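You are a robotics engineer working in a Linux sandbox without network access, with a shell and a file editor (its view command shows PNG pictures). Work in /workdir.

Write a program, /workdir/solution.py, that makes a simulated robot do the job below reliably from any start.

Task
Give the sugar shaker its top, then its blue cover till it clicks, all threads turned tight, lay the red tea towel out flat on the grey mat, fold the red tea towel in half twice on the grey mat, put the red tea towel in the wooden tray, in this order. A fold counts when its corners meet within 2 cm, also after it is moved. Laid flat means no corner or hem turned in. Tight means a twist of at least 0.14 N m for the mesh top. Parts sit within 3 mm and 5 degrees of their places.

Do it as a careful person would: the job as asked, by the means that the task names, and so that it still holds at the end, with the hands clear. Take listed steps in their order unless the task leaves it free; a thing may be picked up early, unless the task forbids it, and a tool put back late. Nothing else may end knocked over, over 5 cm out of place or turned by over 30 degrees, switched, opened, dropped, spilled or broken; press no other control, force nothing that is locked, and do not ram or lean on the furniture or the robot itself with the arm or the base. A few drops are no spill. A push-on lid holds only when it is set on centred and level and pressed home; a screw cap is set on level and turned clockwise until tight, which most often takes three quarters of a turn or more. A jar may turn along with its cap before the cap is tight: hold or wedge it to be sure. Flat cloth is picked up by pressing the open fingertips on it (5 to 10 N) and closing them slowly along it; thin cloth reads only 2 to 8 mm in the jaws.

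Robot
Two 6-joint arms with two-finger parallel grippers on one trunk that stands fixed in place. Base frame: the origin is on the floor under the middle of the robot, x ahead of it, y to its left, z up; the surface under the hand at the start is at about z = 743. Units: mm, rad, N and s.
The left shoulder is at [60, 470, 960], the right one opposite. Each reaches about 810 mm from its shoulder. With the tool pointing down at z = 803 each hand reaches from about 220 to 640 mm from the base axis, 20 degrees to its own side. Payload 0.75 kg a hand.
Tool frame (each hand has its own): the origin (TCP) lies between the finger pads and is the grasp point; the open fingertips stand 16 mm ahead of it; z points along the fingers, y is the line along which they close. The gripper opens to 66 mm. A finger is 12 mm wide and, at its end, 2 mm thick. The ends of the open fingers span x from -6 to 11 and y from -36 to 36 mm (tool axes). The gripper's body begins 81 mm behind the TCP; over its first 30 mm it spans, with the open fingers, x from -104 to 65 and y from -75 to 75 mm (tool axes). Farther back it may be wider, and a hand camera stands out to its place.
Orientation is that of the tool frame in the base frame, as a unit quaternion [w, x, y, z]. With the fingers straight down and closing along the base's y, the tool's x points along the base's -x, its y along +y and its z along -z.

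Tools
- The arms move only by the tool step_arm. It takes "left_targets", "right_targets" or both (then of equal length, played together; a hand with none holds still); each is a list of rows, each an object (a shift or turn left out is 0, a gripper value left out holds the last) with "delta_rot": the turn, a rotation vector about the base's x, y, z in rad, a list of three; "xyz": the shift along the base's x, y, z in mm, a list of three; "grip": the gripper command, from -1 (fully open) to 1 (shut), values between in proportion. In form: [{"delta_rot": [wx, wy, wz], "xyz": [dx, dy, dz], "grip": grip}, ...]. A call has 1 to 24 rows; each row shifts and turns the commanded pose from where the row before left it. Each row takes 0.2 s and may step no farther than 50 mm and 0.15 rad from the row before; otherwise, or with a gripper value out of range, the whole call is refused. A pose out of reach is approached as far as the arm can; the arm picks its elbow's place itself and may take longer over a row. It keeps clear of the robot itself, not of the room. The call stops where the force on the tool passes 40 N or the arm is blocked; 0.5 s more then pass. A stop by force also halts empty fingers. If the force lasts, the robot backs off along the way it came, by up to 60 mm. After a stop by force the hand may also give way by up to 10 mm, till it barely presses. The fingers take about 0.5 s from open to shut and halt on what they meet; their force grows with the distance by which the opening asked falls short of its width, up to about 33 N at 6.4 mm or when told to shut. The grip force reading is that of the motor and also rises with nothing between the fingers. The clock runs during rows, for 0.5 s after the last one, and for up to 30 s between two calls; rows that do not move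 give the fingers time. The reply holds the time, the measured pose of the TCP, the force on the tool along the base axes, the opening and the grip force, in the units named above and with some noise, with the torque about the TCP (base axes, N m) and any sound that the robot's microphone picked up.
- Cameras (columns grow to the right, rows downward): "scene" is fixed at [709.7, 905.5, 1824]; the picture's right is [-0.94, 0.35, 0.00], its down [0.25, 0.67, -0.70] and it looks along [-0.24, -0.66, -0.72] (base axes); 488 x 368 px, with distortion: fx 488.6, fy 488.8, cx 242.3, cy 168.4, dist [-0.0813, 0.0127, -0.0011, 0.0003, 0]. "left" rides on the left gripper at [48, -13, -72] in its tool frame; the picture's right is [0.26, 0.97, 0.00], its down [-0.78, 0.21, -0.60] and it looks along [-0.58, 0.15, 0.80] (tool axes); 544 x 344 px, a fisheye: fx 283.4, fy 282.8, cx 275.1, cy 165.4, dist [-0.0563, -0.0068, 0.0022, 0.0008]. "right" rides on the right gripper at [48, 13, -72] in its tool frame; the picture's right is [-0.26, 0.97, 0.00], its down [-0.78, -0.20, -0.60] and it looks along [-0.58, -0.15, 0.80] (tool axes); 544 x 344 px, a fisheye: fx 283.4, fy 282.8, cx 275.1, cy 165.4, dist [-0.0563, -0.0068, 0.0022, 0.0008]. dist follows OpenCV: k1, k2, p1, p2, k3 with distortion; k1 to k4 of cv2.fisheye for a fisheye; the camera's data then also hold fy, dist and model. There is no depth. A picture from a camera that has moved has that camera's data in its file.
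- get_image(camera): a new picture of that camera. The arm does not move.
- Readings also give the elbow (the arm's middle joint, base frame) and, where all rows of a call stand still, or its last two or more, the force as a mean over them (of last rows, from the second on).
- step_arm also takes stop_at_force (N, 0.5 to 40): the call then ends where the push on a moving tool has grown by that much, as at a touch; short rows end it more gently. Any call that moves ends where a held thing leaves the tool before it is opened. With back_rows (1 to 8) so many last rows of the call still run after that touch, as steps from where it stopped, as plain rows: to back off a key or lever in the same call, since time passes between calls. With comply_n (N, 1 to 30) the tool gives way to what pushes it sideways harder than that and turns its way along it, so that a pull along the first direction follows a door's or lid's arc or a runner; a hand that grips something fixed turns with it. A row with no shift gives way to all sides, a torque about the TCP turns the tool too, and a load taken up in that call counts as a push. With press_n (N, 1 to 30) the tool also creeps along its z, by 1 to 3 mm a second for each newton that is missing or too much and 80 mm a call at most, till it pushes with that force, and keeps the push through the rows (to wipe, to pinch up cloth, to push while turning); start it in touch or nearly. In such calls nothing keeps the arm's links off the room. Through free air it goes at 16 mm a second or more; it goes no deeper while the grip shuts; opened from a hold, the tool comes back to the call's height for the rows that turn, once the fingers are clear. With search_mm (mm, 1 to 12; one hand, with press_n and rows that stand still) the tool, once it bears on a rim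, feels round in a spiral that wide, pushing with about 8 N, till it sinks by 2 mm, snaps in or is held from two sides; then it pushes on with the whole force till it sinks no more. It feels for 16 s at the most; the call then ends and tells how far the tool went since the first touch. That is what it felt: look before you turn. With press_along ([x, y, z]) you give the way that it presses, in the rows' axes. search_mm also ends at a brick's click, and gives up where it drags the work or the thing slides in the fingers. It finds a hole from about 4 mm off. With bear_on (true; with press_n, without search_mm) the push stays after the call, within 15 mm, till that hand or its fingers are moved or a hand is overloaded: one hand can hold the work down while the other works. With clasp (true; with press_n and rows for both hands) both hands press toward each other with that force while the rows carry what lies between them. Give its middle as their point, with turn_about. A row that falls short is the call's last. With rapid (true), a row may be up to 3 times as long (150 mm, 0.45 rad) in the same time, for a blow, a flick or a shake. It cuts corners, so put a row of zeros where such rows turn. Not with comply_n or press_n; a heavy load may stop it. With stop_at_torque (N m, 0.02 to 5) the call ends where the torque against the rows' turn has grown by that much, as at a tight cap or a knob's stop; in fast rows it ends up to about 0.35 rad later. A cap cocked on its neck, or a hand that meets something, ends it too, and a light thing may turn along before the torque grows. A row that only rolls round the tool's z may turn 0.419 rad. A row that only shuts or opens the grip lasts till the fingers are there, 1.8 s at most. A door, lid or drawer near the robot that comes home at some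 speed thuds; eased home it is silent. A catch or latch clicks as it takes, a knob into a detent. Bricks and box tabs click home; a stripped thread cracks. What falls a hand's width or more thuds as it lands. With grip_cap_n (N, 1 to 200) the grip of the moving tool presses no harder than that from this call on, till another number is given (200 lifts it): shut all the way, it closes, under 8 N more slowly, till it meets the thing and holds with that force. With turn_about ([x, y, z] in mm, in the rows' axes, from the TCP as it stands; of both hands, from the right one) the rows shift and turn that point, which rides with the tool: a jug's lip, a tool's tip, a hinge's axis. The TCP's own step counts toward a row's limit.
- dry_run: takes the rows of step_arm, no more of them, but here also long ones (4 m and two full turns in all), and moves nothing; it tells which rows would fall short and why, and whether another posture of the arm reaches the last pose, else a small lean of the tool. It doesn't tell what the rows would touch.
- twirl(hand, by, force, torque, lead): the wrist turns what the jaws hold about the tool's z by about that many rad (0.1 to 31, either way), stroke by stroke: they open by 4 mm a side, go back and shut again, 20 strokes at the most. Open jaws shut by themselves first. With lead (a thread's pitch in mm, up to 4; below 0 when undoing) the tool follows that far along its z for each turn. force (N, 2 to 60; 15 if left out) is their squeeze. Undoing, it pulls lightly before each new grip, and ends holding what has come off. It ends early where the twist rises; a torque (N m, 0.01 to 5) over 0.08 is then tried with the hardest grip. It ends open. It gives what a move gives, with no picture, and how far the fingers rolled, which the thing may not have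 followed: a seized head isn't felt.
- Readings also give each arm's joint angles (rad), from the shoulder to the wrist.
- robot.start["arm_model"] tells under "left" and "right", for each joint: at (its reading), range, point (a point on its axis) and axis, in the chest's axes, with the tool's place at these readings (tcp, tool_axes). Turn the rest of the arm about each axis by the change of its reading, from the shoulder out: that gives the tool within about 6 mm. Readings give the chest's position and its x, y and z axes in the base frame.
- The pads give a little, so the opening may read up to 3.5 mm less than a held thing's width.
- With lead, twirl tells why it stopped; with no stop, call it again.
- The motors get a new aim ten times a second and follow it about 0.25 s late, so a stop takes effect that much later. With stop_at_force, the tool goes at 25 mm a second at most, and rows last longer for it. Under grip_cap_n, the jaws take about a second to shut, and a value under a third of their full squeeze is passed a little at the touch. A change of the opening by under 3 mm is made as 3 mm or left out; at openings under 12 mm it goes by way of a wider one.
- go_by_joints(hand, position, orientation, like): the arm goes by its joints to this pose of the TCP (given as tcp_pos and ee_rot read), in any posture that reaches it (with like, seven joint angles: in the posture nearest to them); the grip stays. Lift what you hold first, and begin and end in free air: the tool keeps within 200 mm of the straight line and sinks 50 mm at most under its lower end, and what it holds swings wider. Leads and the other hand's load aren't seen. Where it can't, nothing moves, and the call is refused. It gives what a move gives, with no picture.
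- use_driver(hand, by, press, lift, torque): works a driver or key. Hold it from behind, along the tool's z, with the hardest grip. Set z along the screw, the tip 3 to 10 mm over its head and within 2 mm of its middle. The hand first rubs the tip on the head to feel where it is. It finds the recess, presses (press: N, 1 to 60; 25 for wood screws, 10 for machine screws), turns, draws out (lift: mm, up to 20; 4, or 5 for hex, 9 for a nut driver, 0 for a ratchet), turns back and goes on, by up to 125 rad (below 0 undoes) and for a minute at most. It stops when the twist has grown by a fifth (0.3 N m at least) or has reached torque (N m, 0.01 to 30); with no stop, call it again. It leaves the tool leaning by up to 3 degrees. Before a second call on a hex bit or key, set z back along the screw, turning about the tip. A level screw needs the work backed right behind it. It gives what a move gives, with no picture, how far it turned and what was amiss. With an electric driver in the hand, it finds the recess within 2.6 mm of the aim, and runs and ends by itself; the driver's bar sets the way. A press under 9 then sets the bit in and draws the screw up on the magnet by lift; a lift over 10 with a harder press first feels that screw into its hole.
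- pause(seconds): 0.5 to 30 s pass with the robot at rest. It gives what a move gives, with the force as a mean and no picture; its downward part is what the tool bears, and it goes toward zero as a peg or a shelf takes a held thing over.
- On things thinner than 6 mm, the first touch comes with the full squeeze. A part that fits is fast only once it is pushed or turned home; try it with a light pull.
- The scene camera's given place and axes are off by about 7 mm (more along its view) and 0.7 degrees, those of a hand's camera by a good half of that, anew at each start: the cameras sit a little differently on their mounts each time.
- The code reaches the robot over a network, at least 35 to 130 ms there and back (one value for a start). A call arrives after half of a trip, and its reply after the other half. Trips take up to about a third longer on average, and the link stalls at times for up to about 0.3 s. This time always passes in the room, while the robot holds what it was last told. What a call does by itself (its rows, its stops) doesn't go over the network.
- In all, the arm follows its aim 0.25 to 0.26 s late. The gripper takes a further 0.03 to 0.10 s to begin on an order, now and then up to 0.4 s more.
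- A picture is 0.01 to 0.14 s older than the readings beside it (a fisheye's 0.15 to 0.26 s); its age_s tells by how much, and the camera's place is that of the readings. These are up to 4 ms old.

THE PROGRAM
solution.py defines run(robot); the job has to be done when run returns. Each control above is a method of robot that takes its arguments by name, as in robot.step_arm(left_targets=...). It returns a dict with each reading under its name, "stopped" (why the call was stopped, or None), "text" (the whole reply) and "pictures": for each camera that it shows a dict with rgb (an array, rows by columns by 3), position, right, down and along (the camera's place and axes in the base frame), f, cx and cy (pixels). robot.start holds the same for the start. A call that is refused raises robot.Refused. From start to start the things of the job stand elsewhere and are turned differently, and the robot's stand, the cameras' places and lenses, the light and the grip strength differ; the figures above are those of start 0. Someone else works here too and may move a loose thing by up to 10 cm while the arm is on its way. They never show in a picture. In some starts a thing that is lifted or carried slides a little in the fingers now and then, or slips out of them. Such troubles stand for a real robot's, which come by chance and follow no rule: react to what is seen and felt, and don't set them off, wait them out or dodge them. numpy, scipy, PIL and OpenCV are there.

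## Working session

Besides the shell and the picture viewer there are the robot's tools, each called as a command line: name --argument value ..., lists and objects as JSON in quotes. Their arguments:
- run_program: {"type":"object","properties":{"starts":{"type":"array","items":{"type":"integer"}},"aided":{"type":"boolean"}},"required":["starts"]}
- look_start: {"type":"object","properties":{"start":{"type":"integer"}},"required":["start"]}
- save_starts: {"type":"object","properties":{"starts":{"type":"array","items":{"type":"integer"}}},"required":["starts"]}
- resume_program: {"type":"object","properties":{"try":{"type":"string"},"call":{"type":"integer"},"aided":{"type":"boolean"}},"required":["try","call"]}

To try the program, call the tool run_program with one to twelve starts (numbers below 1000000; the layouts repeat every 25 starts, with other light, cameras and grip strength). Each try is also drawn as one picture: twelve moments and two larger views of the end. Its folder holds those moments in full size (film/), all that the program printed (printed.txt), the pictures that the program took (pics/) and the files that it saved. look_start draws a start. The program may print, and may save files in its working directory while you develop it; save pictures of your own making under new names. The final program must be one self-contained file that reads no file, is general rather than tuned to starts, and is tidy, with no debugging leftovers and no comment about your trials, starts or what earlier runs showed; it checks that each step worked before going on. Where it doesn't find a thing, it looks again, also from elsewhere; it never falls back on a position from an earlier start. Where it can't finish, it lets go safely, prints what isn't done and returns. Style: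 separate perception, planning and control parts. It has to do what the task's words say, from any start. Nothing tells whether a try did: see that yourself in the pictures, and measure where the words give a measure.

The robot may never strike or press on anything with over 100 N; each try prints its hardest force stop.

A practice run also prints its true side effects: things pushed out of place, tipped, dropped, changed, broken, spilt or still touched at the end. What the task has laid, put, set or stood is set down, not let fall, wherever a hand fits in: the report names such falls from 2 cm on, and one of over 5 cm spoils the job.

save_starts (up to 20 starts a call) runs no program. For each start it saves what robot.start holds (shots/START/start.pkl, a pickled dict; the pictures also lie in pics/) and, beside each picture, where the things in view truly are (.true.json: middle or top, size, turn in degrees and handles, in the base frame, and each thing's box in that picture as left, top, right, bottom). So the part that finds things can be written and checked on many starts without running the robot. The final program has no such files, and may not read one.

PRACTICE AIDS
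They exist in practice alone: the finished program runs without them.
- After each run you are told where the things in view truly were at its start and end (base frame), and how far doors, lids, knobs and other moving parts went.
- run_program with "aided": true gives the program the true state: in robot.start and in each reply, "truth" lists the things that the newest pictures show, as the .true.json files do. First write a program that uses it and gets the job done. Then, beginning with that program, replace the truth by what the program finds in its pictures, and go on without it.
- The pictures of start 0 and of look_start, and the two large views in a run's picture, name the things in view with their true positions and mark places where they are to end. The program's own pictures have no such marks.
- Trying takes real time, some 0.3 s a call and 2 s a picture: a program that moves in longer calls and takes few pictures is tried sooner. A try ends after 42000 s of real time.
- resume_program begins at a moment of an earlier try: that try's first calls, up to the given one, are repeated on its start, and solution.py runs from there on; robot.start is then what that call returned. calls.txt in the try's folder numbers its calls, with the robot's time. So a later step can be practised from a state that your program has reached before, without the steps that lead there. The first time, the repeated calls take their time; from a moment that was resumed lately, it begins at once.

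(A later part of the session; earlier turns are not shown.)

```bash
cd /workdir; cat src/65_shaker.py src/90_run.py
```

```text
# ======================================================================================
# Planning: finding and moving the shaker's parts
# ======================================================================================

def carrying_height(part):
    """Low, yet so high that a part that slips falls clear of the fingers and is not dragged over."""
    return max(30.0, part.grip_depth + 15) * UP


def foot_at(rig, part, point):
    """The place of the part's foot when it stands at this point of the table or the mat."""
    local = carry(inverse(mat_frame(rig.calibration.mat)), at_height(point, 0))
    return at_height(point, part.level + (MAT_Z if np.all(np.abs(local[:2]) < MAT_SIZE / 2 + 10) else TABLE_Z))


def search_targets(rig, parts, hints):
    """Where to look for a part: the hints, what the scene camera suggests, then the rest of the table."""
    yield from hints
    retire(rig, HANDS)
    scene = rig.look("scene")
    for pair in zip(*(spot_part([scene], part, TABLE_AREA)[:2] for part in (TOP if parts[0] is CAN else parts[0], parts[0]))):
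        yield from pair
    for x, y in itertools.product((660.0, 420.0), (-300.0, 300.0, -100.0, 100.0, -500.0, 500.0)):
        yield np.array([x, y, TABLE_Z])


def find_part(rig, parts, hints):
    """Looks for one of the parts; gives which it is and the place of its foot."""
    searched = []
    for target in search_targets(rig, parts, hints):
        if any(length((target - done)[:2]) < 90 for done in searched):
            continue
        for _ in range(2):
            hand = nearest_hand(rig, target)
            if rig.arms[hand].distance(target) > 830:
                break
            searched.append(target)
            retire(rig, [other(hand)])
            rise(rig, [hand], 890.0)
            match = match_parts([look_down(rig, {hand: target}, 270.0, swing)[0] for swing in (-0.25, 0.25)], parts, target)
            if match is None:
                break
            part, target, sure = match
            if sure:
                return part, foot_at(rig, part, target)
    raise Failure(f"the {parts[0].name} was not found")


def measure_part(cameras, part, foot, spread=(4, 4, 1.5)):
    pose, score = fit_part(cameras, part, foot, spread)
    if score < GOOD_FIT:
        raise Failure(f"the {part.name} is not where it was")
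    return pose


def grasp_pose(part, foot, axes):
    """The fingers on both sides of a part, their ends its grip depth below its top."""
    axes = axes[:3, :3]
    pad, lowest = axes @ [min(5.0, 0.5 + 15 * abs(axes[2, 0])), 0.0, 9.0], (axes @ [10.0, 0.0, 15.5])[2]
    return frame(at_height(foot - pad, foot[2] + part.height - part.grip_depth - lowest), axes)


def holds_part(arm):
    return 50.0 < arm.opening < 58.0


def seat_in_hand(rig, hand, part, seat):
    """The place of a held part's foot in the tool's frame, measured anew, and its tilt."""
    if not holds_part(rig.arms[hand]):
        raise Failure(f"the {part.name} slipped out of the fingers")
    camera, tool = rig.look(hand, hide_arms=False), rig.arms[hand].pose
    pose = measure_part([camera], part, carry(tool, seat), (4, 4, 5, 0.04, 0.04))
    return carry(inverse(tool), pose[:3, 3]), np.arccos(pose[2, 2])


def close_on_part(rig, hand, part, foot, axes):
    """Centres the open fingers on the part between them and shuts them; gives its foot in the tool's frame."""
    arm = rig.arms[hand]
    foot = at_height(measure_part([rig.look(hand)], part, foot)[:3, 3], foot[2])
    if pose_gap(arm.pose, grasp_pose(part, foot, axes))[0] > 2.0:
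        rig.settle({hand: grasp_pose(part, foot, axes)}, tolerance=2.0, speed=50.0)
    seat = carry(inverse(arm.pose), foot) * [1, 0, 1]
    rig.hold_still([hand], [SHUT, None])
    if not holds_part(arm):
        raise Failure(f"the fingers missed the {part.name}")
    return seat


def grip_part(rig, hand, part, foot, axes, roll=0.0):
    """Takes hold of a part after close looks; gives the place of its foot in the tool's frame."""
    back = -axes[:3, 2]
    clear = part.grip_depth / back[2]
    rig.move({hand: shifted(grasp_pose(part, foot, axes), (clear + 70) * back)}, grip=OPEN, speed=240.0)
    if roll:
        rig.roll(hand, roll)
        axes = axes[:3, :3] @ turn(roll * UP)
    rig.move({hand: shifted(grasp_pose(part, foot, axes), (clear + 14) * back)}, speed=120.0, rest=3)
    foot = at_height(measure_part([rig.look(hand)], part, foot)[:3, 3], foot[2])
    pose = grasp_pose(part, foot, axes)
    if rig.settle({hand: shifted(pose, (clear + 8) * back)}, speed=60.0) < 7:
        rig.move({hand: pose}, speed=60.0, rest=2)
    if pose_gap(rig.arms[hand].pose, pose)[0] > 7:
        raise Failure(f"the fingers did not get round the {part.name}")
    return close_on_part(rig, hand, part, foot, axes)


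def holding(axes, seat, foot):
    """The pose with these axes that brings a held part's foot to a place."""
    return frame(foot - axes[:3, :3] @ seat, axes[:3, :3])


def carry_part(rig, hand, part, route, **options):
    rig.move({hand: route}, **options)
    if not holds_part(rig.arms[hand]):
        raise Failure(f"the {part.name} slipped out of the fingers")


def release_part(rig, hand, part):
    arm = rig.arms[hand]
    rig.hold_still([hand], [OPEN])
    back = -arm.pose[:3, 2]
    rig.move({hand: shifted(arm.pose, (part.grip_depth / back[2] + 20) * back)}, speed=100.0, rest=2)


def set_down(rig, hand, part, seat, foot):
    axes = rig.arms[hand].pose
    rig.move({hand: holding(axes, seat, foot + 8 * UP)}, speed=80.0, rest=1)
    rig.move({hand: holding(axes, seat, foot - 1.5 * UP)}, speed=40.0, rest=2)
    release_part(rig, hand, part)


def carrying_route(rig, arm, part, foot, goal):
    """Three places, round what lies beside the mat, and the tool's axes at them, with the least lean that reaches them all."""
    near, far = sorted((foot, goal), key=lambda place: place[0])
    mat = rig.calibration.mat
    corner = np.array([min(far[0], mat[0] + 160), mat[1] + SIDE[arm.hand] * 205, max(near[2], far[2])])
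    if (far[1] - corner[1]) * (near[1] - corner[1]) > 0:
        corner = (near + far) / 2
    for lean in np.arange(0.0, 1.15, 0.05):
        ends = [arm.bearing(near) + SIDE[arm.hand] * 0.7 * (lean > 0.5), arm.bearing(far)]
        route = [(place, tool_pose(np.zeros(3), azimuth, lean))
                 for place, azimuth in zip((near, corner, far), np.linspace(*ends, 3))]
        if all(arm.reaches(shifted(grasp_pose(part, *station), z * UP)) for station in route for z in (0, 45)):
            return route if near is foot else route[::-1]
    raise Failure(f"the {part.name} is out of reach")


def move_part(rig, part, foot, goal):
    """Carries a part low over the table and sets it down."""
    hand = nearest_hand(rig, max((foot, goal), key=lambda place: abs(place[1])))
    arm = rig.arms[hand]
    retire(rig, [other(hand)])
    rise(rig, [hand], 890.0)
    first, *route = carrying_route(rig, arm, part, foot, goal)
    seat = grip_part(rig, hand, part, *first)
    carry_part(rig, hand, part, shifted(arm.pose, carrying_height(part)), speed=100.0)
    carry_part(rig, hand, part, [holding(axes, seat, place + carrying_height(part)) for place, axes in route], speed=150.0, rest=3)
    set_down(rig, hand, part, seat_in_hand(rig, hand, part, seat)[0], goal)


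def put_back(rig):
    """Lowers what a hand still holds onto whatever is under it, lets go and lifts the hands."""
    for arm in sorted(rig.arms.values(), key=lambda arm: (holds_part(arm), -arm.pose[2, 2])):
        if holds_part(arm) and not holds_part(rig.arms[other(arm.hand)]):
            for _ in range(3):
                before = arm.position[2]
                rig.hold_still([arm.hand], [None] * 12, press_n=5.0, press_along=[0.0, 0.0, -1.0])
                if before - arm.position[2] < 4:
                    break
            rig.move({arm.hand: arm.pose})
        if arm.opening < FULL_OPENING - 3:
            rig.hold_still([arm.hand], [OPEN])
        if arm.position[2] < 890:
            rig.move({arm.hand: shifted(arm.pose, -60 * arm.pose[:3, 2])}, speed=100.0)
    rise(rig, HANDS, 900.0)


def stand_up(rig, cover, angle):
    """Stands the fallen shaker on the mat, or lays it there if the hand cannot get behind it; gives the place."""
    middle = cover - 38 * level_direction(angle)
    arm = rig.arms[nearest_hand(rig, middle)]
    hand, goal = arm.hand, staging_place(rig, arm.hand)
    start = tool_pose(middle, angle, -0.45)
    route = [tool_pose(goal + 53 * UP, arm.bearing(goal) - SIDE[hand] * swing, lean)
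             for swing, lean in ((0.0, 0.0), (0.95, 0.2), (0.95, np.pi / 2 - 0.45))]
    if not all(arm.reaches(shifted(start, shift)) for shift in (np.zeros(3), -75 * start[:3, 2])):
        azimuth = min(angle, angle + np.pi, key=lambda azimuth: abs(wrap(azimuth - arm.bearing(middle))))
        start = arm.leaned(middle - 8 * UP, tool_pose(middle, azimuth))
        route = [tip_pose(goal + 20 * UP, turn((arm.bearing(goal) + 0.6 - azimuth) * UP) @ start[:3, :3])]
    retire(rig, [other(hand)])
    rig.move({hand: [arm.leaned(middle + 110 * UP, axes) for axes in (upright(arm, middle), start)]}, grip=OPEN)
    rig.settle({hand: shifted(start, -55 * start[:3, 2])}, speed=100.0)
    rig.move({hand: start}, speed=60.0, rest=1)
    rig.hold_still([hand], [SHUT, None])
    for poses in (shifted(arm.pose, 45 * UP), [shifted(pose, 30 * UP) for pose in route], shifted(route[-1], 5 * UP)):
        carry_part(rig, hand, CAN, poses, speed=100.0)
    put_back(rig)
    return goal


def rescue_shaker(rig):
    """Lets go, and stands the covered shaker up again if it has fallen over near a hand."""
    put_back(rig)
    for target in [arm.position for arm in rig.arms.values() if abs(arm.position[1]) < 560]:
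        for _ in range(5):
            cameras = look_twice(rig, nearest_hand(rig, target), target, 270.0)
            fallen = None if match_parts(cameras, [COVER_ON_TOP], target) else spot_fallen_shaker(cameras)
            if fallen is None:
                break
            target = stand_up(rig, *fallen)


def persist(rig, step, tries, recover=put_back):
    """Runs a step, which is told how many tries have failed, until it works; a picture that defies measuring fails it too."""
    for count in range(tries):
        try:
            return step(count)
        except (Failure, ValueError, cv2.error) as failure:
            print("Setback:", failure)
            with contextlib.suppress(Failure):
                recover(rig)
            if count == tries - 1:
                raise Failure(failure) from failure


def fetch_part(rig, parts, goal, hints=()):
    """Finds one of the parts and stands it at the goal; gives which it is, its foot and where it was found."""
    found, hints = [], list(hints)

    def step(count):
        if count:
            hints[:0] = [arm.position for arm in rig.arms.values() if abs(arm.position[1]) < 560] + found[-1:]
        part, foot = find_part(rig, parts, hints)
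        found.append(foot)
        if length((foot - goal)[:2]) > 12:
            move_part(rig, part, foot, foot_at(rig, part, goal))
            foot = foot_at(rig, part, goal)
        return part, foot, found[0]

    return persist(rig, step, 5, rescue_shaker if COVER_ON_TOP in parts else put_back)


# ======================================================================================
# Planning: assembling the shaker
# ======================================================================================

WOUND_BACK = -2.75
TIGHT_TORQUE = 0.3
SCREWING_LIFT = 48.0
DRIFT_PER_NEWTON = 0.38


def work_place(rig):
    """A place on the mat that both hands reach from straight above."""
    return np.array([rig.calibration.mat[0] - MAT_SIZE[0] / 2 + 55, 0.0, MAT_Z])


def staging_place(rig, hand):
    mat = rig.calibration.mat
    return np.array([work_place(rig)[0] + 50, np.clip(SIDE[hand] * 150, mat[1] - 195, mat[1] + 195), MAT_Z])


def upright(arm, point):
    return tool_pose(np.zeros(3), arm.bearing(point))


def swung(arm, point):
    """The tool's axes after the whole arm has swung to a point, which leaves the wrist's roll as it is."""
    return turn((arm.bearing(point) - arm.bearing(arm.position)) * UP) @ arm.pose[:3, :3]


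def return_part(rig, hand, part, seat, foot):
    """Takes a part that is held over the shaker back to where it stood."""
    arm = rig.arms[hand]
    if holds_part(arm):
        high = MAT_Z + COVER_ON_TOP.level + 40
        places = at_height(carry(arm.pose, seat), high), at_height(foot, high), foot + carrying_height(part)
        rig.move({hand: [holding(swung(arm, place), seat, place) for place in places]}, speed=150.0)


def set_on(rig, hand, part, foot, base, base_foot, roll=0.0):
    """Takes a part from straight above and sets it centred on the base part; gives its foot in the tool's frame."""
    arm = rig.arms[hand]
    seat = grip_part(rig, hand, part, foot, upright(arm, foot), roll)
    axes, mouth = swung(arm, base_foot), base_foot + base.height * UP
    sideways = axes[:3, 1] * np.sign(axes[:3, 1] @ (foot - mouth))
    try:
        carry_part(rig, hand, part, holding(axes, seat, at_height(foot, mouth[2] + 30)), speed=150.0)
        cameras = []
        for side in (1, -1):
            carry_part(rig, hand, part, holding(axes, seat, mouth + 35 * UP + 68 * side * sideways - 8 * axes[:3, 0]),
                       speed=150.0, rest=3)
            cameras.append(rig.look(hand))
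            cameras[-1].mask(carry(arm.pose, seat) + [32 * level_direction(angle) + z * UP for angle in np.arange(0, 6.2, 0.4)
                                                      for z in (-3, part.height + 3)])
        mouth = measure_part(cameras, base, base_foot, (8, 8, 1.5))[:3, 3] + base.height * UP
        carry_part(rig, hand, part, holding(axes, seat, mouth + 25 * UP), speed=120.0, rest=3)
        seat, tilt = seat_in_hand(rig, hand, part, seat)
        if tilt > 0.14 or length(seat[:2]) > 5:
            raise Failure(f"the {part.name} slid in the fingers")
    except Failure:
        return_part(rig, hand, part, seat, foot)
        raise
    rig.settle({hand: holding(axes, seat, mouth + 8 * UP)}, tolerance=1.0, speed=60.0)
    rig.move({hand: holding(axes, seat, mouth - 4 * UP)}, speed=30.0)
    return seat


def steady_can(rig, helper, axis):
    """Takes the lifted can from the side; gives the poses by which the hand can leave again."""
    grip = frame(at_height(axis, MAT_Z + SCREWING_LIFT + 36), facing(helper, np.zeros(3), 1.5)[:3, :3])
    grip = shifted(grip, -4 * grip[:3, 2])
    ready = shifted(grip, -85 * grip[:3, 2])
    away = shifted(ready, [0, SIDE[helper] * 60, 110])
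    rig.move({helper: [away, ready]}, grip=OPEN, speed=240.0)
    rig.settle({helper: shifted(grip, -50 * grip[:3, 2])}, tolerance=2.0, speed=100.0)
    rig.move({helper: grip}, speed=80.0)
    rig.hold_still([helper], [SHUT, None])
    return [ready, away]


def screwing_stroke(rig, hand, seat):
    """Takes a new hold of the top and turns it; gives its foot in the tool's frame and whether it is tight."""
    arm = rig.arms[hand]
    foot, place = carry(arm.pose, seat), arm.position
    rig.hold_still([hand], [OPEN])
    rig.roll(hand, WOUND_BACK - arm.joints[5])
    rig.move({hand: frame(place, arm.pose[:3, :3])}, speed=50.0, rest=2)
    foot = measure_part([rig.look(hand, hide_arms=False)], TOP, foot, (3, 3, 5, 0.04, 0.04))[:3, 3]
    rig.settle({hand: grasp_pose(TOP, foot, upright(arm, foot)[:3, :3] @ turn(WOUND_BACK * UP))}, tolerance=2.0, speed=50.0)
    seat = carry(inverse(arm.pose), foot) * [1, 0, 1]
    rig.hold_still([hand], [SHUT, None])
    if not holds_part(arm):
        raise Failure("the fingers missed the mesh top")
    rig.roll(hand, -2 * WOUND_BACK, 0.15, stop_at_torque=TIGHT_TORQUE / 2)
    for _ in range(40):
        if arm.moment[2] > TIGHT_TORQUE or arm.joints[5] > -WOUND_BACK - 0.1:
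            break
        rig.roll(hand, 0.03)
    return seat, arm.moment[2] > TIGHT_TORQUE


def screw_on_top(rig, base, foot, hints):
    """Starts the top on the standing can, lifts both, and turns it tight while the other hand holds the can."""
    hand, helper = "right", "left"
    arm, staging = rig.arms[hand], staging_place(rig, hand)
    if base is CAN:
        seat = set_on(rig, hand, TOP, fetch_part(rig, [TOP], staging, hints)[1], CAN, foot, WOUND_BACK)
    else:
        retire(rig, [helper])
        seat = grip_part(rig, hand, TOP, foot, upright(arm, foot), WOUND_BACK)
    rig.hold_still([hand], [None] * 3, press_n=6.0)
    rig.roll(hand, -2 * WOUND_BACK, 0.25, press_n=6.0)
    carry_part(rig, hand, TOP, shifted(arm.pose, SCREWING_LIFT * UP), speed=80.0, rest=2)
    way_out = steady_can(rig, helper, carry(arm.pose, seat))
    caught, tight = holds_part(rig.arms[helper]), False
    for _ in range(3 * caught):
        seat, tight = screwing_stroke(rig, hand, seat)
        if tight:
            break
    rig.hold_still([helper], [OPEN])
    rig.move({helper: way_out})
    if not caught:
        return_part(rig, hand, TOP, seat, staging)
    if not tight:
        raise Failure("the mesh top did not screw tight")
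    foot = foot_at(rig, TOP_ON_CAN, foot)
    set_down(rig, hand, TOP, seat_in_hand(rig, hand, TOP, seat)[0], foot)
    pose = measure_part([rig.look(hand)], TOP, foot, (4, 4, 5, 0.04, 0.04))
    if pose[2, 3] > foot[2] + 4.5:
        raise Failure("the mesh top does not sit down on the can")
    return foot_at(rig, TOP_ON_CAN, pose[:3, 3])


def press_till_click(rig, hand, foot):
    """Presses the cover's middle with two fingertips, harder and harder, till it is heard to click."""
    arm, face = rig.arms[hand], foot + COVER.height * UP
    axes, outward = upright(arm, face), level_direction(arm.bearing(face))
    rig.settle({hand: tip_pose(face + 12 * UP, axes)}, grip=grip_for(30.0), speed=80.0)
    rig.move({hand: tip_pose(face - UP, axes)}, speed=40.0)
    for force in (10.0, 15.0, 20.0, 25.0, 30.0):
        rows = [{"xyz": (-DRIFT_PER_NEWTON * 5.0 / 2 * outward).tolist()}] * 2 + [{"xyz": [0.0, 0.0, 0.0]}] * 3
        rig.send({hand: rows}, press_n=force)
        if rig.clicked:
            break
    rig.move({hand: arm.pose})
    rig.move({hand: shifted(arm.pose, 25 * UP)}, speed=80.0)
    rig.hold_still([hand], [OPEN])


def click_on_cover(rig, base, foot):
    hand = "left"
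    arm = rig.arms[hand]
    if base is TOP_ON_CAN:
        cover = fetch_part(rig, [COVER], staging_place(rig, hand))[1]
        rig.clicked = False
        seat = set_on(rig, hand, COVER, cover, TOP, foot)
    else:
        retire(rig, [other(hand)])
        rig.clicked = False
        seat = grip_part(rig, hand, COVER_ON_TOP, foot, upright(arm, foot), 1.2)
    rig.hold_still([hand], [None] * 4, press_n=8.0)
    foot = foot_at(rig, COVER_ON_TOP, carry(arm.pose, seat))
    rig.move({hand: arm.pose})
    release_part(rig, hand, COVER)
    if not rig.clicked:
        foot = measure_part([rig.look(hand)], COVER, foot + UP, (4, 4, 5, 0.04, 0.04))[:3, 3]
        press_till_click(rig, hand, foot)
    if not rig.clicked:
        raise Failure("the blue cover did not click")
    return foot_at(rig, COVER_ON_TOP, foot)


def assemble_shaker(rig):
    """Assembles the shaker on the mat and stands it where its can was found."""
    place = work_place(rig)
    _, can, home = fetch_part(rig, [CAN], place)

    def shaker(parts, foot, count):
        """Its uppermost part and that part's foot; after a setback it is looked for and brought back."""
        return fetch_part(rig, parts, place, [place])[:2] if count else (parts[0], foot)

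    try:
        top = persist(rig, lambda count: screw_on_top(rig, *shaker([CAN, TOP_ON_CAN], can, count),
                                                      [staging_place(rig, "right")] * (count > 0) + [home]), 6)
        persist(rig, lambda count: click_on_cover(rig, *shaker([TOP_ON_CAN, COVER_ON_TOP], top, count)), 6)
    finally:
        fetch_part(rig, [COVER_ON_TOP, TOP_ON_CAN, CAN], home, [place])


# ======================================================================================
# The job
# ======================================================================================

def run(robot):
    rig = Rig(robot)
    steps = [("get ready", lambda: persist(rig, lambda count: calibrate(rig), 2)),
             ("give the sugar shaker its top and its cover", lambda: assemble_shaker(rig)),
             ("lay out and fold the red tea towel and put it in the tray",
              lambda: persist(rig, lambda count: fold_and_store(rig), 16, put_towel_down))]
    try:
        while steps:
            steps[0][1]()
            del steps[0]
        retire(rig, HANDS)
    except Failure as failure:
        print("Stopped:", failure)
    for name, _ in steps:
        print("Not done:", name)
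```

```bash
cd /workdir; cat src/68_cloth.py src/74_fold.py
```

```text
# ======================================================================================
# Planning: handling cloth
# ======================================================================================

PINCH_FORCE = 7.0
FIRM_GRIP = 14.0
THINNEST_GRIP, THICKEST_GRIP = 0.05, 25.0
DOWN = [0.0, 0.0, -1.0]


def holds_cloth(arm):
    return THINNEST_GRIP < arm.opening < THICKEST_GRIP


def through(*stations):
    return {hand: [station[hand] for station in stations] for hand in stations[0]}


def pinch_pose(arm, point, closing):
    """Both fingertips on the table round a point, closing along a heading; None if out of reach."""
    azimuth = min(closing + np.pi / 2, closing - np.pi / 2, key=lambda angle: abs(wrap(angle - arm.bearing(point))))
    for lean in np.arange(0.0, 0.85, 0.05):
        pose = tip_pose(at_height(point, MAT_Z + 2), tool_pose(np.zeros(3), azimuth, lean))
        if arm.reaches(pose) and arm.reaches(shifted(pose, 50 * UP)):
            return pose
    return None


def pinch_inside(cloth, arm, opening):
    """The pinch nearest to the middle of the towel that has both fingertips well on the cloth."""
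    closing = arm.bearing(cloth.centre) + np.pi / 2
    offsets = np.mgrid[-90:91:3.0, -90:91:3.0].reshape(2, -1).T
    pads = np.array(list(itertools.product((-opening / 2, 0, opening / 2), (-4, 4))))
    depth = cloth.depth(cloth.centre + offsets[:, None] + pads @ turn(closing * UP)[:2, :2].T).min(1)
    return pinch_pose(arm, cloth.centre + offsets[np.argmin(length(offsets) + 5 * np.clip(12 - depth, 0, None))], closing)


def press_through(rig, rows, force):
    """Plays rows while pressing down, and goes on where cloth that shifts between the closing fingers ends a call."""
    while all(rows.values()):
        stop = re.search(r"row (\d+).*left the tool", rig.send(rows, press_n=force, press_along=DOWN)["stopped"] or "")
        if stop is None:
            break
        rows = {hand: part[max(int(stop[1]), 1):] for hand, part in rows.items()}


def slide_fingers(rig, shifts, start, end, force, count=10):
    """Changes the opening slowly while the fingertips press down and each hand makes its shift."""
    openings = np.linspace(start, end, count + 1)[1:]
    press_through(rig, {hand: [{"xyz": (shift / count + 0.001 * UP).tolist(), "grip": grip_for(opening)} for opening in openings]
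                        + [{"xyz": [0.0, 0.0, 0.0]}] * 2 for hand, shift in shifts.items()}, force)


def touch_down(rig, poses, opening, force):
    """Sets the fingertips on the cloth and presses."""
    rig.move({hand: shifted(pose, 50 * UP) for hand, pose in poses.items()}, grip=grip_for(opening))
    rig.settle({hand: shifted(pose, 15 * UP) for hand, pose in poses.items()}, tolerance=2.5, speed=120.0)
    rig.move(poses, speed=60.0)
    rig.hold_still(list(poses), [None] * 3, press_n=force, press_along=DOWN)


def pinch(rig, poses, opening, force=PINCH_FORCE, shifts=None):
    """Presses the open fingertips on the cloth and closes them slowly along it; lets go again unless all hands hold it."""
    hands = list(poses)
    if any(pose is None for pose in poses.values()):
        return False
    touch_down(rig, poses, opening, force)
    slide_fingers(rig, shifts or dict.fromkeys(hands, np.zeros(3)), opening, 0.0, force)
    for arm in [rig.arms[hand] for hand in hands] * 2:
        if arm.squeeze < FIRM_GRIP:
            rig.hold_still([arm.hand], [grip_for(arm.opening + 4), SHUT, None])
    held = all(holds_cloth(rig.arms[hand]) for hand in hands)
    if not held:
        let_go(rig, hands, opening)
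    return held


def carry_cloth(rig, goals, holding, speed=170.0, **options):
    """A move that fails if one of the holding hands loses the towel."""
    stopped = rig.move(goals, speed=speed, **options)["stopped"]
    if not all(holds_cloth(rig.arms[hand]) for hand in holding):
        raise Failure("the towel slipped out of the fingers")
    if stopped:
        rig.move({hand: goal[-1] if isinstance(goal, list) else goal for hand, goal in goals.items()}, speed=speed)


def lifted(rig, hands, height):
    return {hand: rig.arms[hand].leaned(rig.arms[hand].tip + height * UP, rig.arms[hand].pose) for hand in hands}


def let_go(rig, hands, opening):
    rig.hold_still(hands, [grip_for(opening)])
    rig.move(lifted(rig, hands, 80.0), speed=120.0)


# ======================================================================================
# Planning: folding the towel and putting it away
# ======================================================================================

PACKET_SIZE = np.array([136.0, 203.0])
HEM_INSET = 13.0
CREASE_DEPTH = 22.0
SWING_LEAN = 0.5
WIDEST_STACK = 15.5
HIGHEST_LUMP = 4.5
FAINTEST_CREASE = 0.26

# The first fold, as legs of places ahead of the towel's middle, heights, and tilts of the left and the right hand; the hems
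# come down at a flat angle, so that they trail.
DRAPE = (((10, 165, 0, 0), (135, 155, 0.45, 0.3)),
         ((122, 129, 0.4, 0.25), (60, 110, 0.15, 0), (5, 82, 0, 0), (-35, 50, 0.2, 0), (-80, 18, 0.4, 0)))
DRAPE_END = (-100, 8, 0.4, 0)

# The second fold, as legs of angles round the crease's middle (degrees), heights, and reaches beyond its half length.
SWING = (((-90, 60, -3), (-88, 135, -3), (-60, 140, -3), (-25, 130, -3)),
         ((10, 105, -3), (45, 72, 2), (65, 55, 6), (77, 45, 9), (88.5, 32, 12)))
SWING_END = (88.6, 10, 14)

# The way of the packet's folded corner in the tray's frame, as legs of places and courses (degrees); the packet trails
# behind it and so turns along the tray.
SLED = (((-65, 150, 70, -98), (-68, -30, 70, -92)),
        ((-52, -97, 70, -80), (0, -113, 62, -62), (37, -93, 48, -46), (56, -68, 25, -38)))
SLED_END = (66, -56, 8, -34)


def tilted(azimuth, tilt, lean=0.0):
    """A tool's axes that close across the azimuth, lean toward it and are tilted to its left."""
    return turn(tilt * level_direction(azimuth)) @ tool_pose(np.zeros(3), azimuth, lean)[:3, :3]


def gripping(arm, tip, azimuth, tilt=0.0, least_lean=0.0):
    """The tilted pose with the fingertips at a point that leans no more than the reach asks."""
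    for lean in np.arange(least_lean, 1.2, 0.05):
        pose = tip_pose(tip, tilted(azimuth, tilt, lean))
        if arm.reaches(pose) and arm.reaches(shifted(pose, 20 * UP)):
            return pose
    raise Failure("the towel lies out of reach")


def release_crease(rig, hand, outward):
    arm = rig.arms[hand]
    rig.hold_still([hand], [grip_for(arm.opening + 12)])
    rig.move({hand: arm.leaned(arm.tip + 70 * UP + 25 * outward, arm.pose)}, speed=80.0)


def fold_lengthwise(rig, corners):
    """Lifts the flat towel by the middles of its short hems and lays it down doubled; the hands keep hold."""
    place, poses = towel_place(rig), {}
    leans = {"left": 0.0, "right": SWING_LEAN}
    for hand, arm in rig.arms.items():
        far, near = corners[1, hand].tip, corners[-1, hand].tip
        azimuth = heading(far - near) - np.pi / 2
        middle = at_height((far + near) / 2, MAT_Z + 2) + SIDE[hand] * HEM_INSET * level_direction(azimuth)
        poses[hand] = gripping(arm, middle, azimuth, 0.0, leans[hand])
    rig.move({"right": [shifted(tool_pose(poses["right"][:3, 3], azimuth), 120 * UP) for azimuth in (0.0, -np.pi / 2)]})
    if not pinch(rig, poses, 46.0):
        raise Failure("the fingers closed without the towel")
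    span = length(rig.arms["left"].tip - rig.arms["right"].tip)
    shift = np.clip(rig.calibration.mat[1] - 50, -135.0, -20.0) - place[1, 3]

    def station(x, height, *tilts):
        return {hand: gripping(rig.arms[hand], carry(place, [x, shift + SIDE[hand] * span / 2, height]),
                               heading(-place[:3, 1]), tilt, leans[hand]) for hand, tilt in zip(HANDS, tilts)}

    hanging_up, laying = ([station(*point) for point in leg] for leg in DRAPE)
    carry_cloth(rig, through(lifted(rig, HANDS, 58.0), *hanging_up), HANDS, speed=120.0, rest=3)
    carry_cloth(rig, through(*laying), HANDS, speed=100.0)
    rig.settle(station(*DRAPE_END), speed=80.0, tolerance=3.0)


def pin_end(rig, pivot, radius):
    """Holds the strip's left end down by its hem, near its free corners; gives the strip's half length at them."""
    arm, (across, along) = rig.arms["left"], pivot[:3, :2].T
    expected = carry(pivot, [PACKET_SIZE[0] + 10, radius + HEM_INSET, 0.0])
    cameras = look_down(rig, {arm.hand: expected - 30 * across}, 190.0)
    corner = ClothMap(cameras).corner(expected, -across - along)
    miss = (corner.tip - expected[:2]) @ pivot[:2, :2]
    if not -4.5 < miss[0] < 6 or abs(miss[1]) > 20 or crease_across(cameras[0], corner) > FAINTEST_CREASE:
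        raise Failure("the first fold did not come out square")
    pose = gripping(arm, at_height(corner.tip, MAT_Z + 6) - 28 * across - 12 * along, heading(-along) - 0.4, 0.0, 0.7)
    rig.move({arm.hand: shifted(pose, 50 * UP)}, grip=SHUT)
    rig.settle({arm.hand: shifted(pose, 12 * UP)}, tolerance=2.0, speed=100.0)
    rig.move({arm.hand: pose}, speed=50.0)
    rig.hold_still([arm.hand], [None] * 3, press_n=4.0, press_along=DOWN, bear_on=True)
    return radius + miss[1] - 2


def fold_across(rig):
    """Swings the right end of the crease round the crease's middle onto its left end; gives the packet's frame."""
    arm = rig.arms["right"]
    start, goal = (at_height(rig.arms[hand].tip, MAT_Z) for hand in ("right", "left"))
    pivot = frame((start + goal) / 2, turn((heading(goal - start) - np.pi / 2) * UP))
    pivot = shifted(pivot, -CREASE_DEPTH * pivot[:3, 0])
    radius = length(goal - start) / 2
    release_crease(rig, "left", -pivot[:3, 0])
    radii = [radius, pin_end(rig, pivot, radius)]

    def station(angle, height, beyond):
        azimuth = heading(pivot[:3, 0]) + np.radians(angle)
        side, reach = np.clip(-(angle + 40) / 45, -1, 1), np.interp(angle, (0, 75), radii) + beyond
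        tip = (pivot[:3, 3] + np.sqrt(reach ** 2 - height ** 2) * level_direction(azimuth)
               + side * CREASE_DEPTH * level_direction(azimuth + np.pi / 2) + height * UP)
        return {arm.hand: gripping(arm, tip, azimuth, -0.4 * np.clip(angle / 60, 0, 1), SWING_LEAN)}

    for leg in SWING:
        carry_cloth(rig, through(*[station(*point) for point in leg]), [arm.hand], speed=110.0)
    pin = rig.arms["left"].pose
    rig.move({"left": [shifted(pin, up * UP + left * LEFT) for up, left in ((5, 0), (15, 15), (50, 70))]}, speed=100.0)
    rig.settle(station(*SWING_END), tolerance=2.0, speed=50.0)
    release_crease(rig, arm.hand, -pivot[:3, 0])
    retire(rig, ["left"])
    return pivot @ frame([*PACKET_SIZE / 2, 0.0])


def inspect_packet(rig, place, phase, highest_lump=HIGHEST_LUMP):
    """The twice folded towel's corners, from the folded one to the stack of the free ones at the frame's far left."""
    whole = survey(rig, place, {"right": (0, 60)}, {"right": (0, -60)})
    corners = sorted(whole.corners().values(), key=lambda corner: corner.tip @ place[:2, :2] @ PACKET_SIZE)
    tips, stack = np.array([corner.tip for corner in corners]), corners[-1]
    if np.any(np.abs(np.sort(length(tips[:3] - stack.tip)) - [*PACKET_SIZE, length(PACKET_SIZE)]) > [30, 30, 55]):
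        raise Failure("the folded towel does not lie square")
    z = place[2, 3] + 7
    cloth = ClothMap(look_down(rig, {nearest_hand(rig, stack.tip): stack.tip + 28 * stack.inward}, 170.0, 0.0, 0.1), z)
    free = stacked_tips(cloth, cloth.corner(stack.tip, stack.inward), z + 2, phase)
    if length(free[:, None] - free).max() > WIDEST_STACK:
        raise Failure("the folded towel's corners do not meet")
    if lump_height(whole.cameras + cloth.cameras, tips, place[2, 3]) > highest_lump:
        raise Failure("the folded towel bulges as over a corner that is turned in")
    retire(rig, ["left"])
    return tips


def find_tray(rig, hint=None):
    """The tray's frame, from close by."""
    hand = "right"
    tray = spot_tray([rig.look("scene")], 5.0) if hint is None else hint
    targets = [] if tray is None else [tray[:3, 3]]
    for target in targets + [np.array([x, -450.0, TABLE_Z]) for x in (420.0, 600.0)]:
        for _ in range(3):
            tray = spot_tray(look_twice(rig, hand, target, 330.0), 3.0)
            if tray is None:
                break
            if length((tray[:3, 3] - target)[:2]) < 45:
                return tray
            target = tray[:3, 3]
    raise Failure("the wooden tray was not found")


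def shovel_corner(rig, arm, tip, inward):
    """Pushes one finger under a folded corner and clamps all its layers on that finger."""
    hand, shares = arm.hand, np.linspace(0, 1, 11)
    openings, poses = 44.0 - 40.0 * shares, []
    for share, opening in zip(shares, openings):
        pose = gripping(arm, at_height(tip, MAT_Z + 1) + (37 * share - 5) * inward, heading(inward) - np.pi / 2, 0.2 + 0.3 * share ** 2)
        poses.append(shifted(pose, opening / 2 * pose[:3, 1]))
    rig.move({hand: shifted(poses[0], 50 * UP)}, grip=grip_for(openings[0]))
    rig.settle({hand: shifted(poses[0], 14 * UP)}, tolerance=2.0, speed=120.0)
    rig.move({hand: poses[0]}, speed=60.0)
    rig.hold_still([hand], [None] * 3, press_n=6.0, press_along=DOWN)
    rows = [{"xyz": (after - before)[:3, 3].tolist(), "delta_rot": turn_vector(after[:3, :3] @ before[:3, :3].T).tolist(),
             "grip": grip_for(opening)} for before, after, opening in zip(poses, poses[1:], openings[1:])]
    press_through(rig, {hand: rows + [{"xyz": [0.0, 0.0, 0.0], "grip": SHUT}] * 2}, 6.0)
    rig.hold_still([hand], [None, None])


def put_in_tray(rig, tips):
    """Takes the packet by its folded corner and draws it over the tray's rim; gives the tray's frame."""
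    arm, tray = rig.arms["right"], find_tray(rig)
    shovel_corner(rig, arm, tips[0], level_direction(heading(tips[-1] - tips[0])))
    if not holds_cloth(arm):
        raise Failure("the fingers did not get the corner of the folded towel")

    def station(x, y, height, course):
        return {arm.hand: arm.leaned(carry(tray, [x, y, height]), tilted(heading(tray[:3, 0]) + np.radians(course + 90), 0.5))}

    carry_cloth(rig, {arm.hand: shifted(arm.pose, 40 * UP - 20 * LEFT)}, [arm.hand], speed=110.0)
    for leg in SLED:
        carry_cloth(rig, through(*[station(*point) for point in leg]), [arm.hand], speed=110.0)
    rig.settle(station(*SLED_END), tolerance=3.0, speed=50.0)
    outward = tray[:3, :3] @ level_direction(np.radians(SLED_END[3]))
    rig.move({arm.hand: shifted(arm.pose, 8 * UP + 4 * outward)}, speed=15.0, grip=grip_for(36.0), rest=1)
    rig.move({arm.hand: [arm.leaned(arm.tip + shift, arm.pose) for shift in (8 * UP + 12 * outward, 80 * UP + 25 * outward)]},
             speed=80.0)
    return tray


def check_tray(rig, tray, phase):
    """Looks whether the packet lies square and within the tray's rim."""
    tray = find_tray(rig, tray)
    tips = inspect_packet(rig, tray @ frame(np.zeros(3), turn(np.pi / 2 * UP)), phase, 2 * HIGHEST_LUMP)
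    tips = (tips - tray[:2, 3]) @ tray[:2, :2]
    if np.any(np.abs(tips) > TRAY_SIZE / 2 + 18) or length(tips.mean(0)) > 58:
        raise Failure("the folded towel does not lie within the tray")


def fold_and_store(rig):
    cloth = spread_towel(rig)
    corners = cloth.corners()
    phase = plaid_phase(cloth, corners[-1, "right"], MAT_Z + 2)[0]
    fold_lengthwise(rig, corners)
    tips = inspect_packet(rig, fold_across(rig), phase)
    check_tray(rig, put_in_tray(rig, tips), phase)
```

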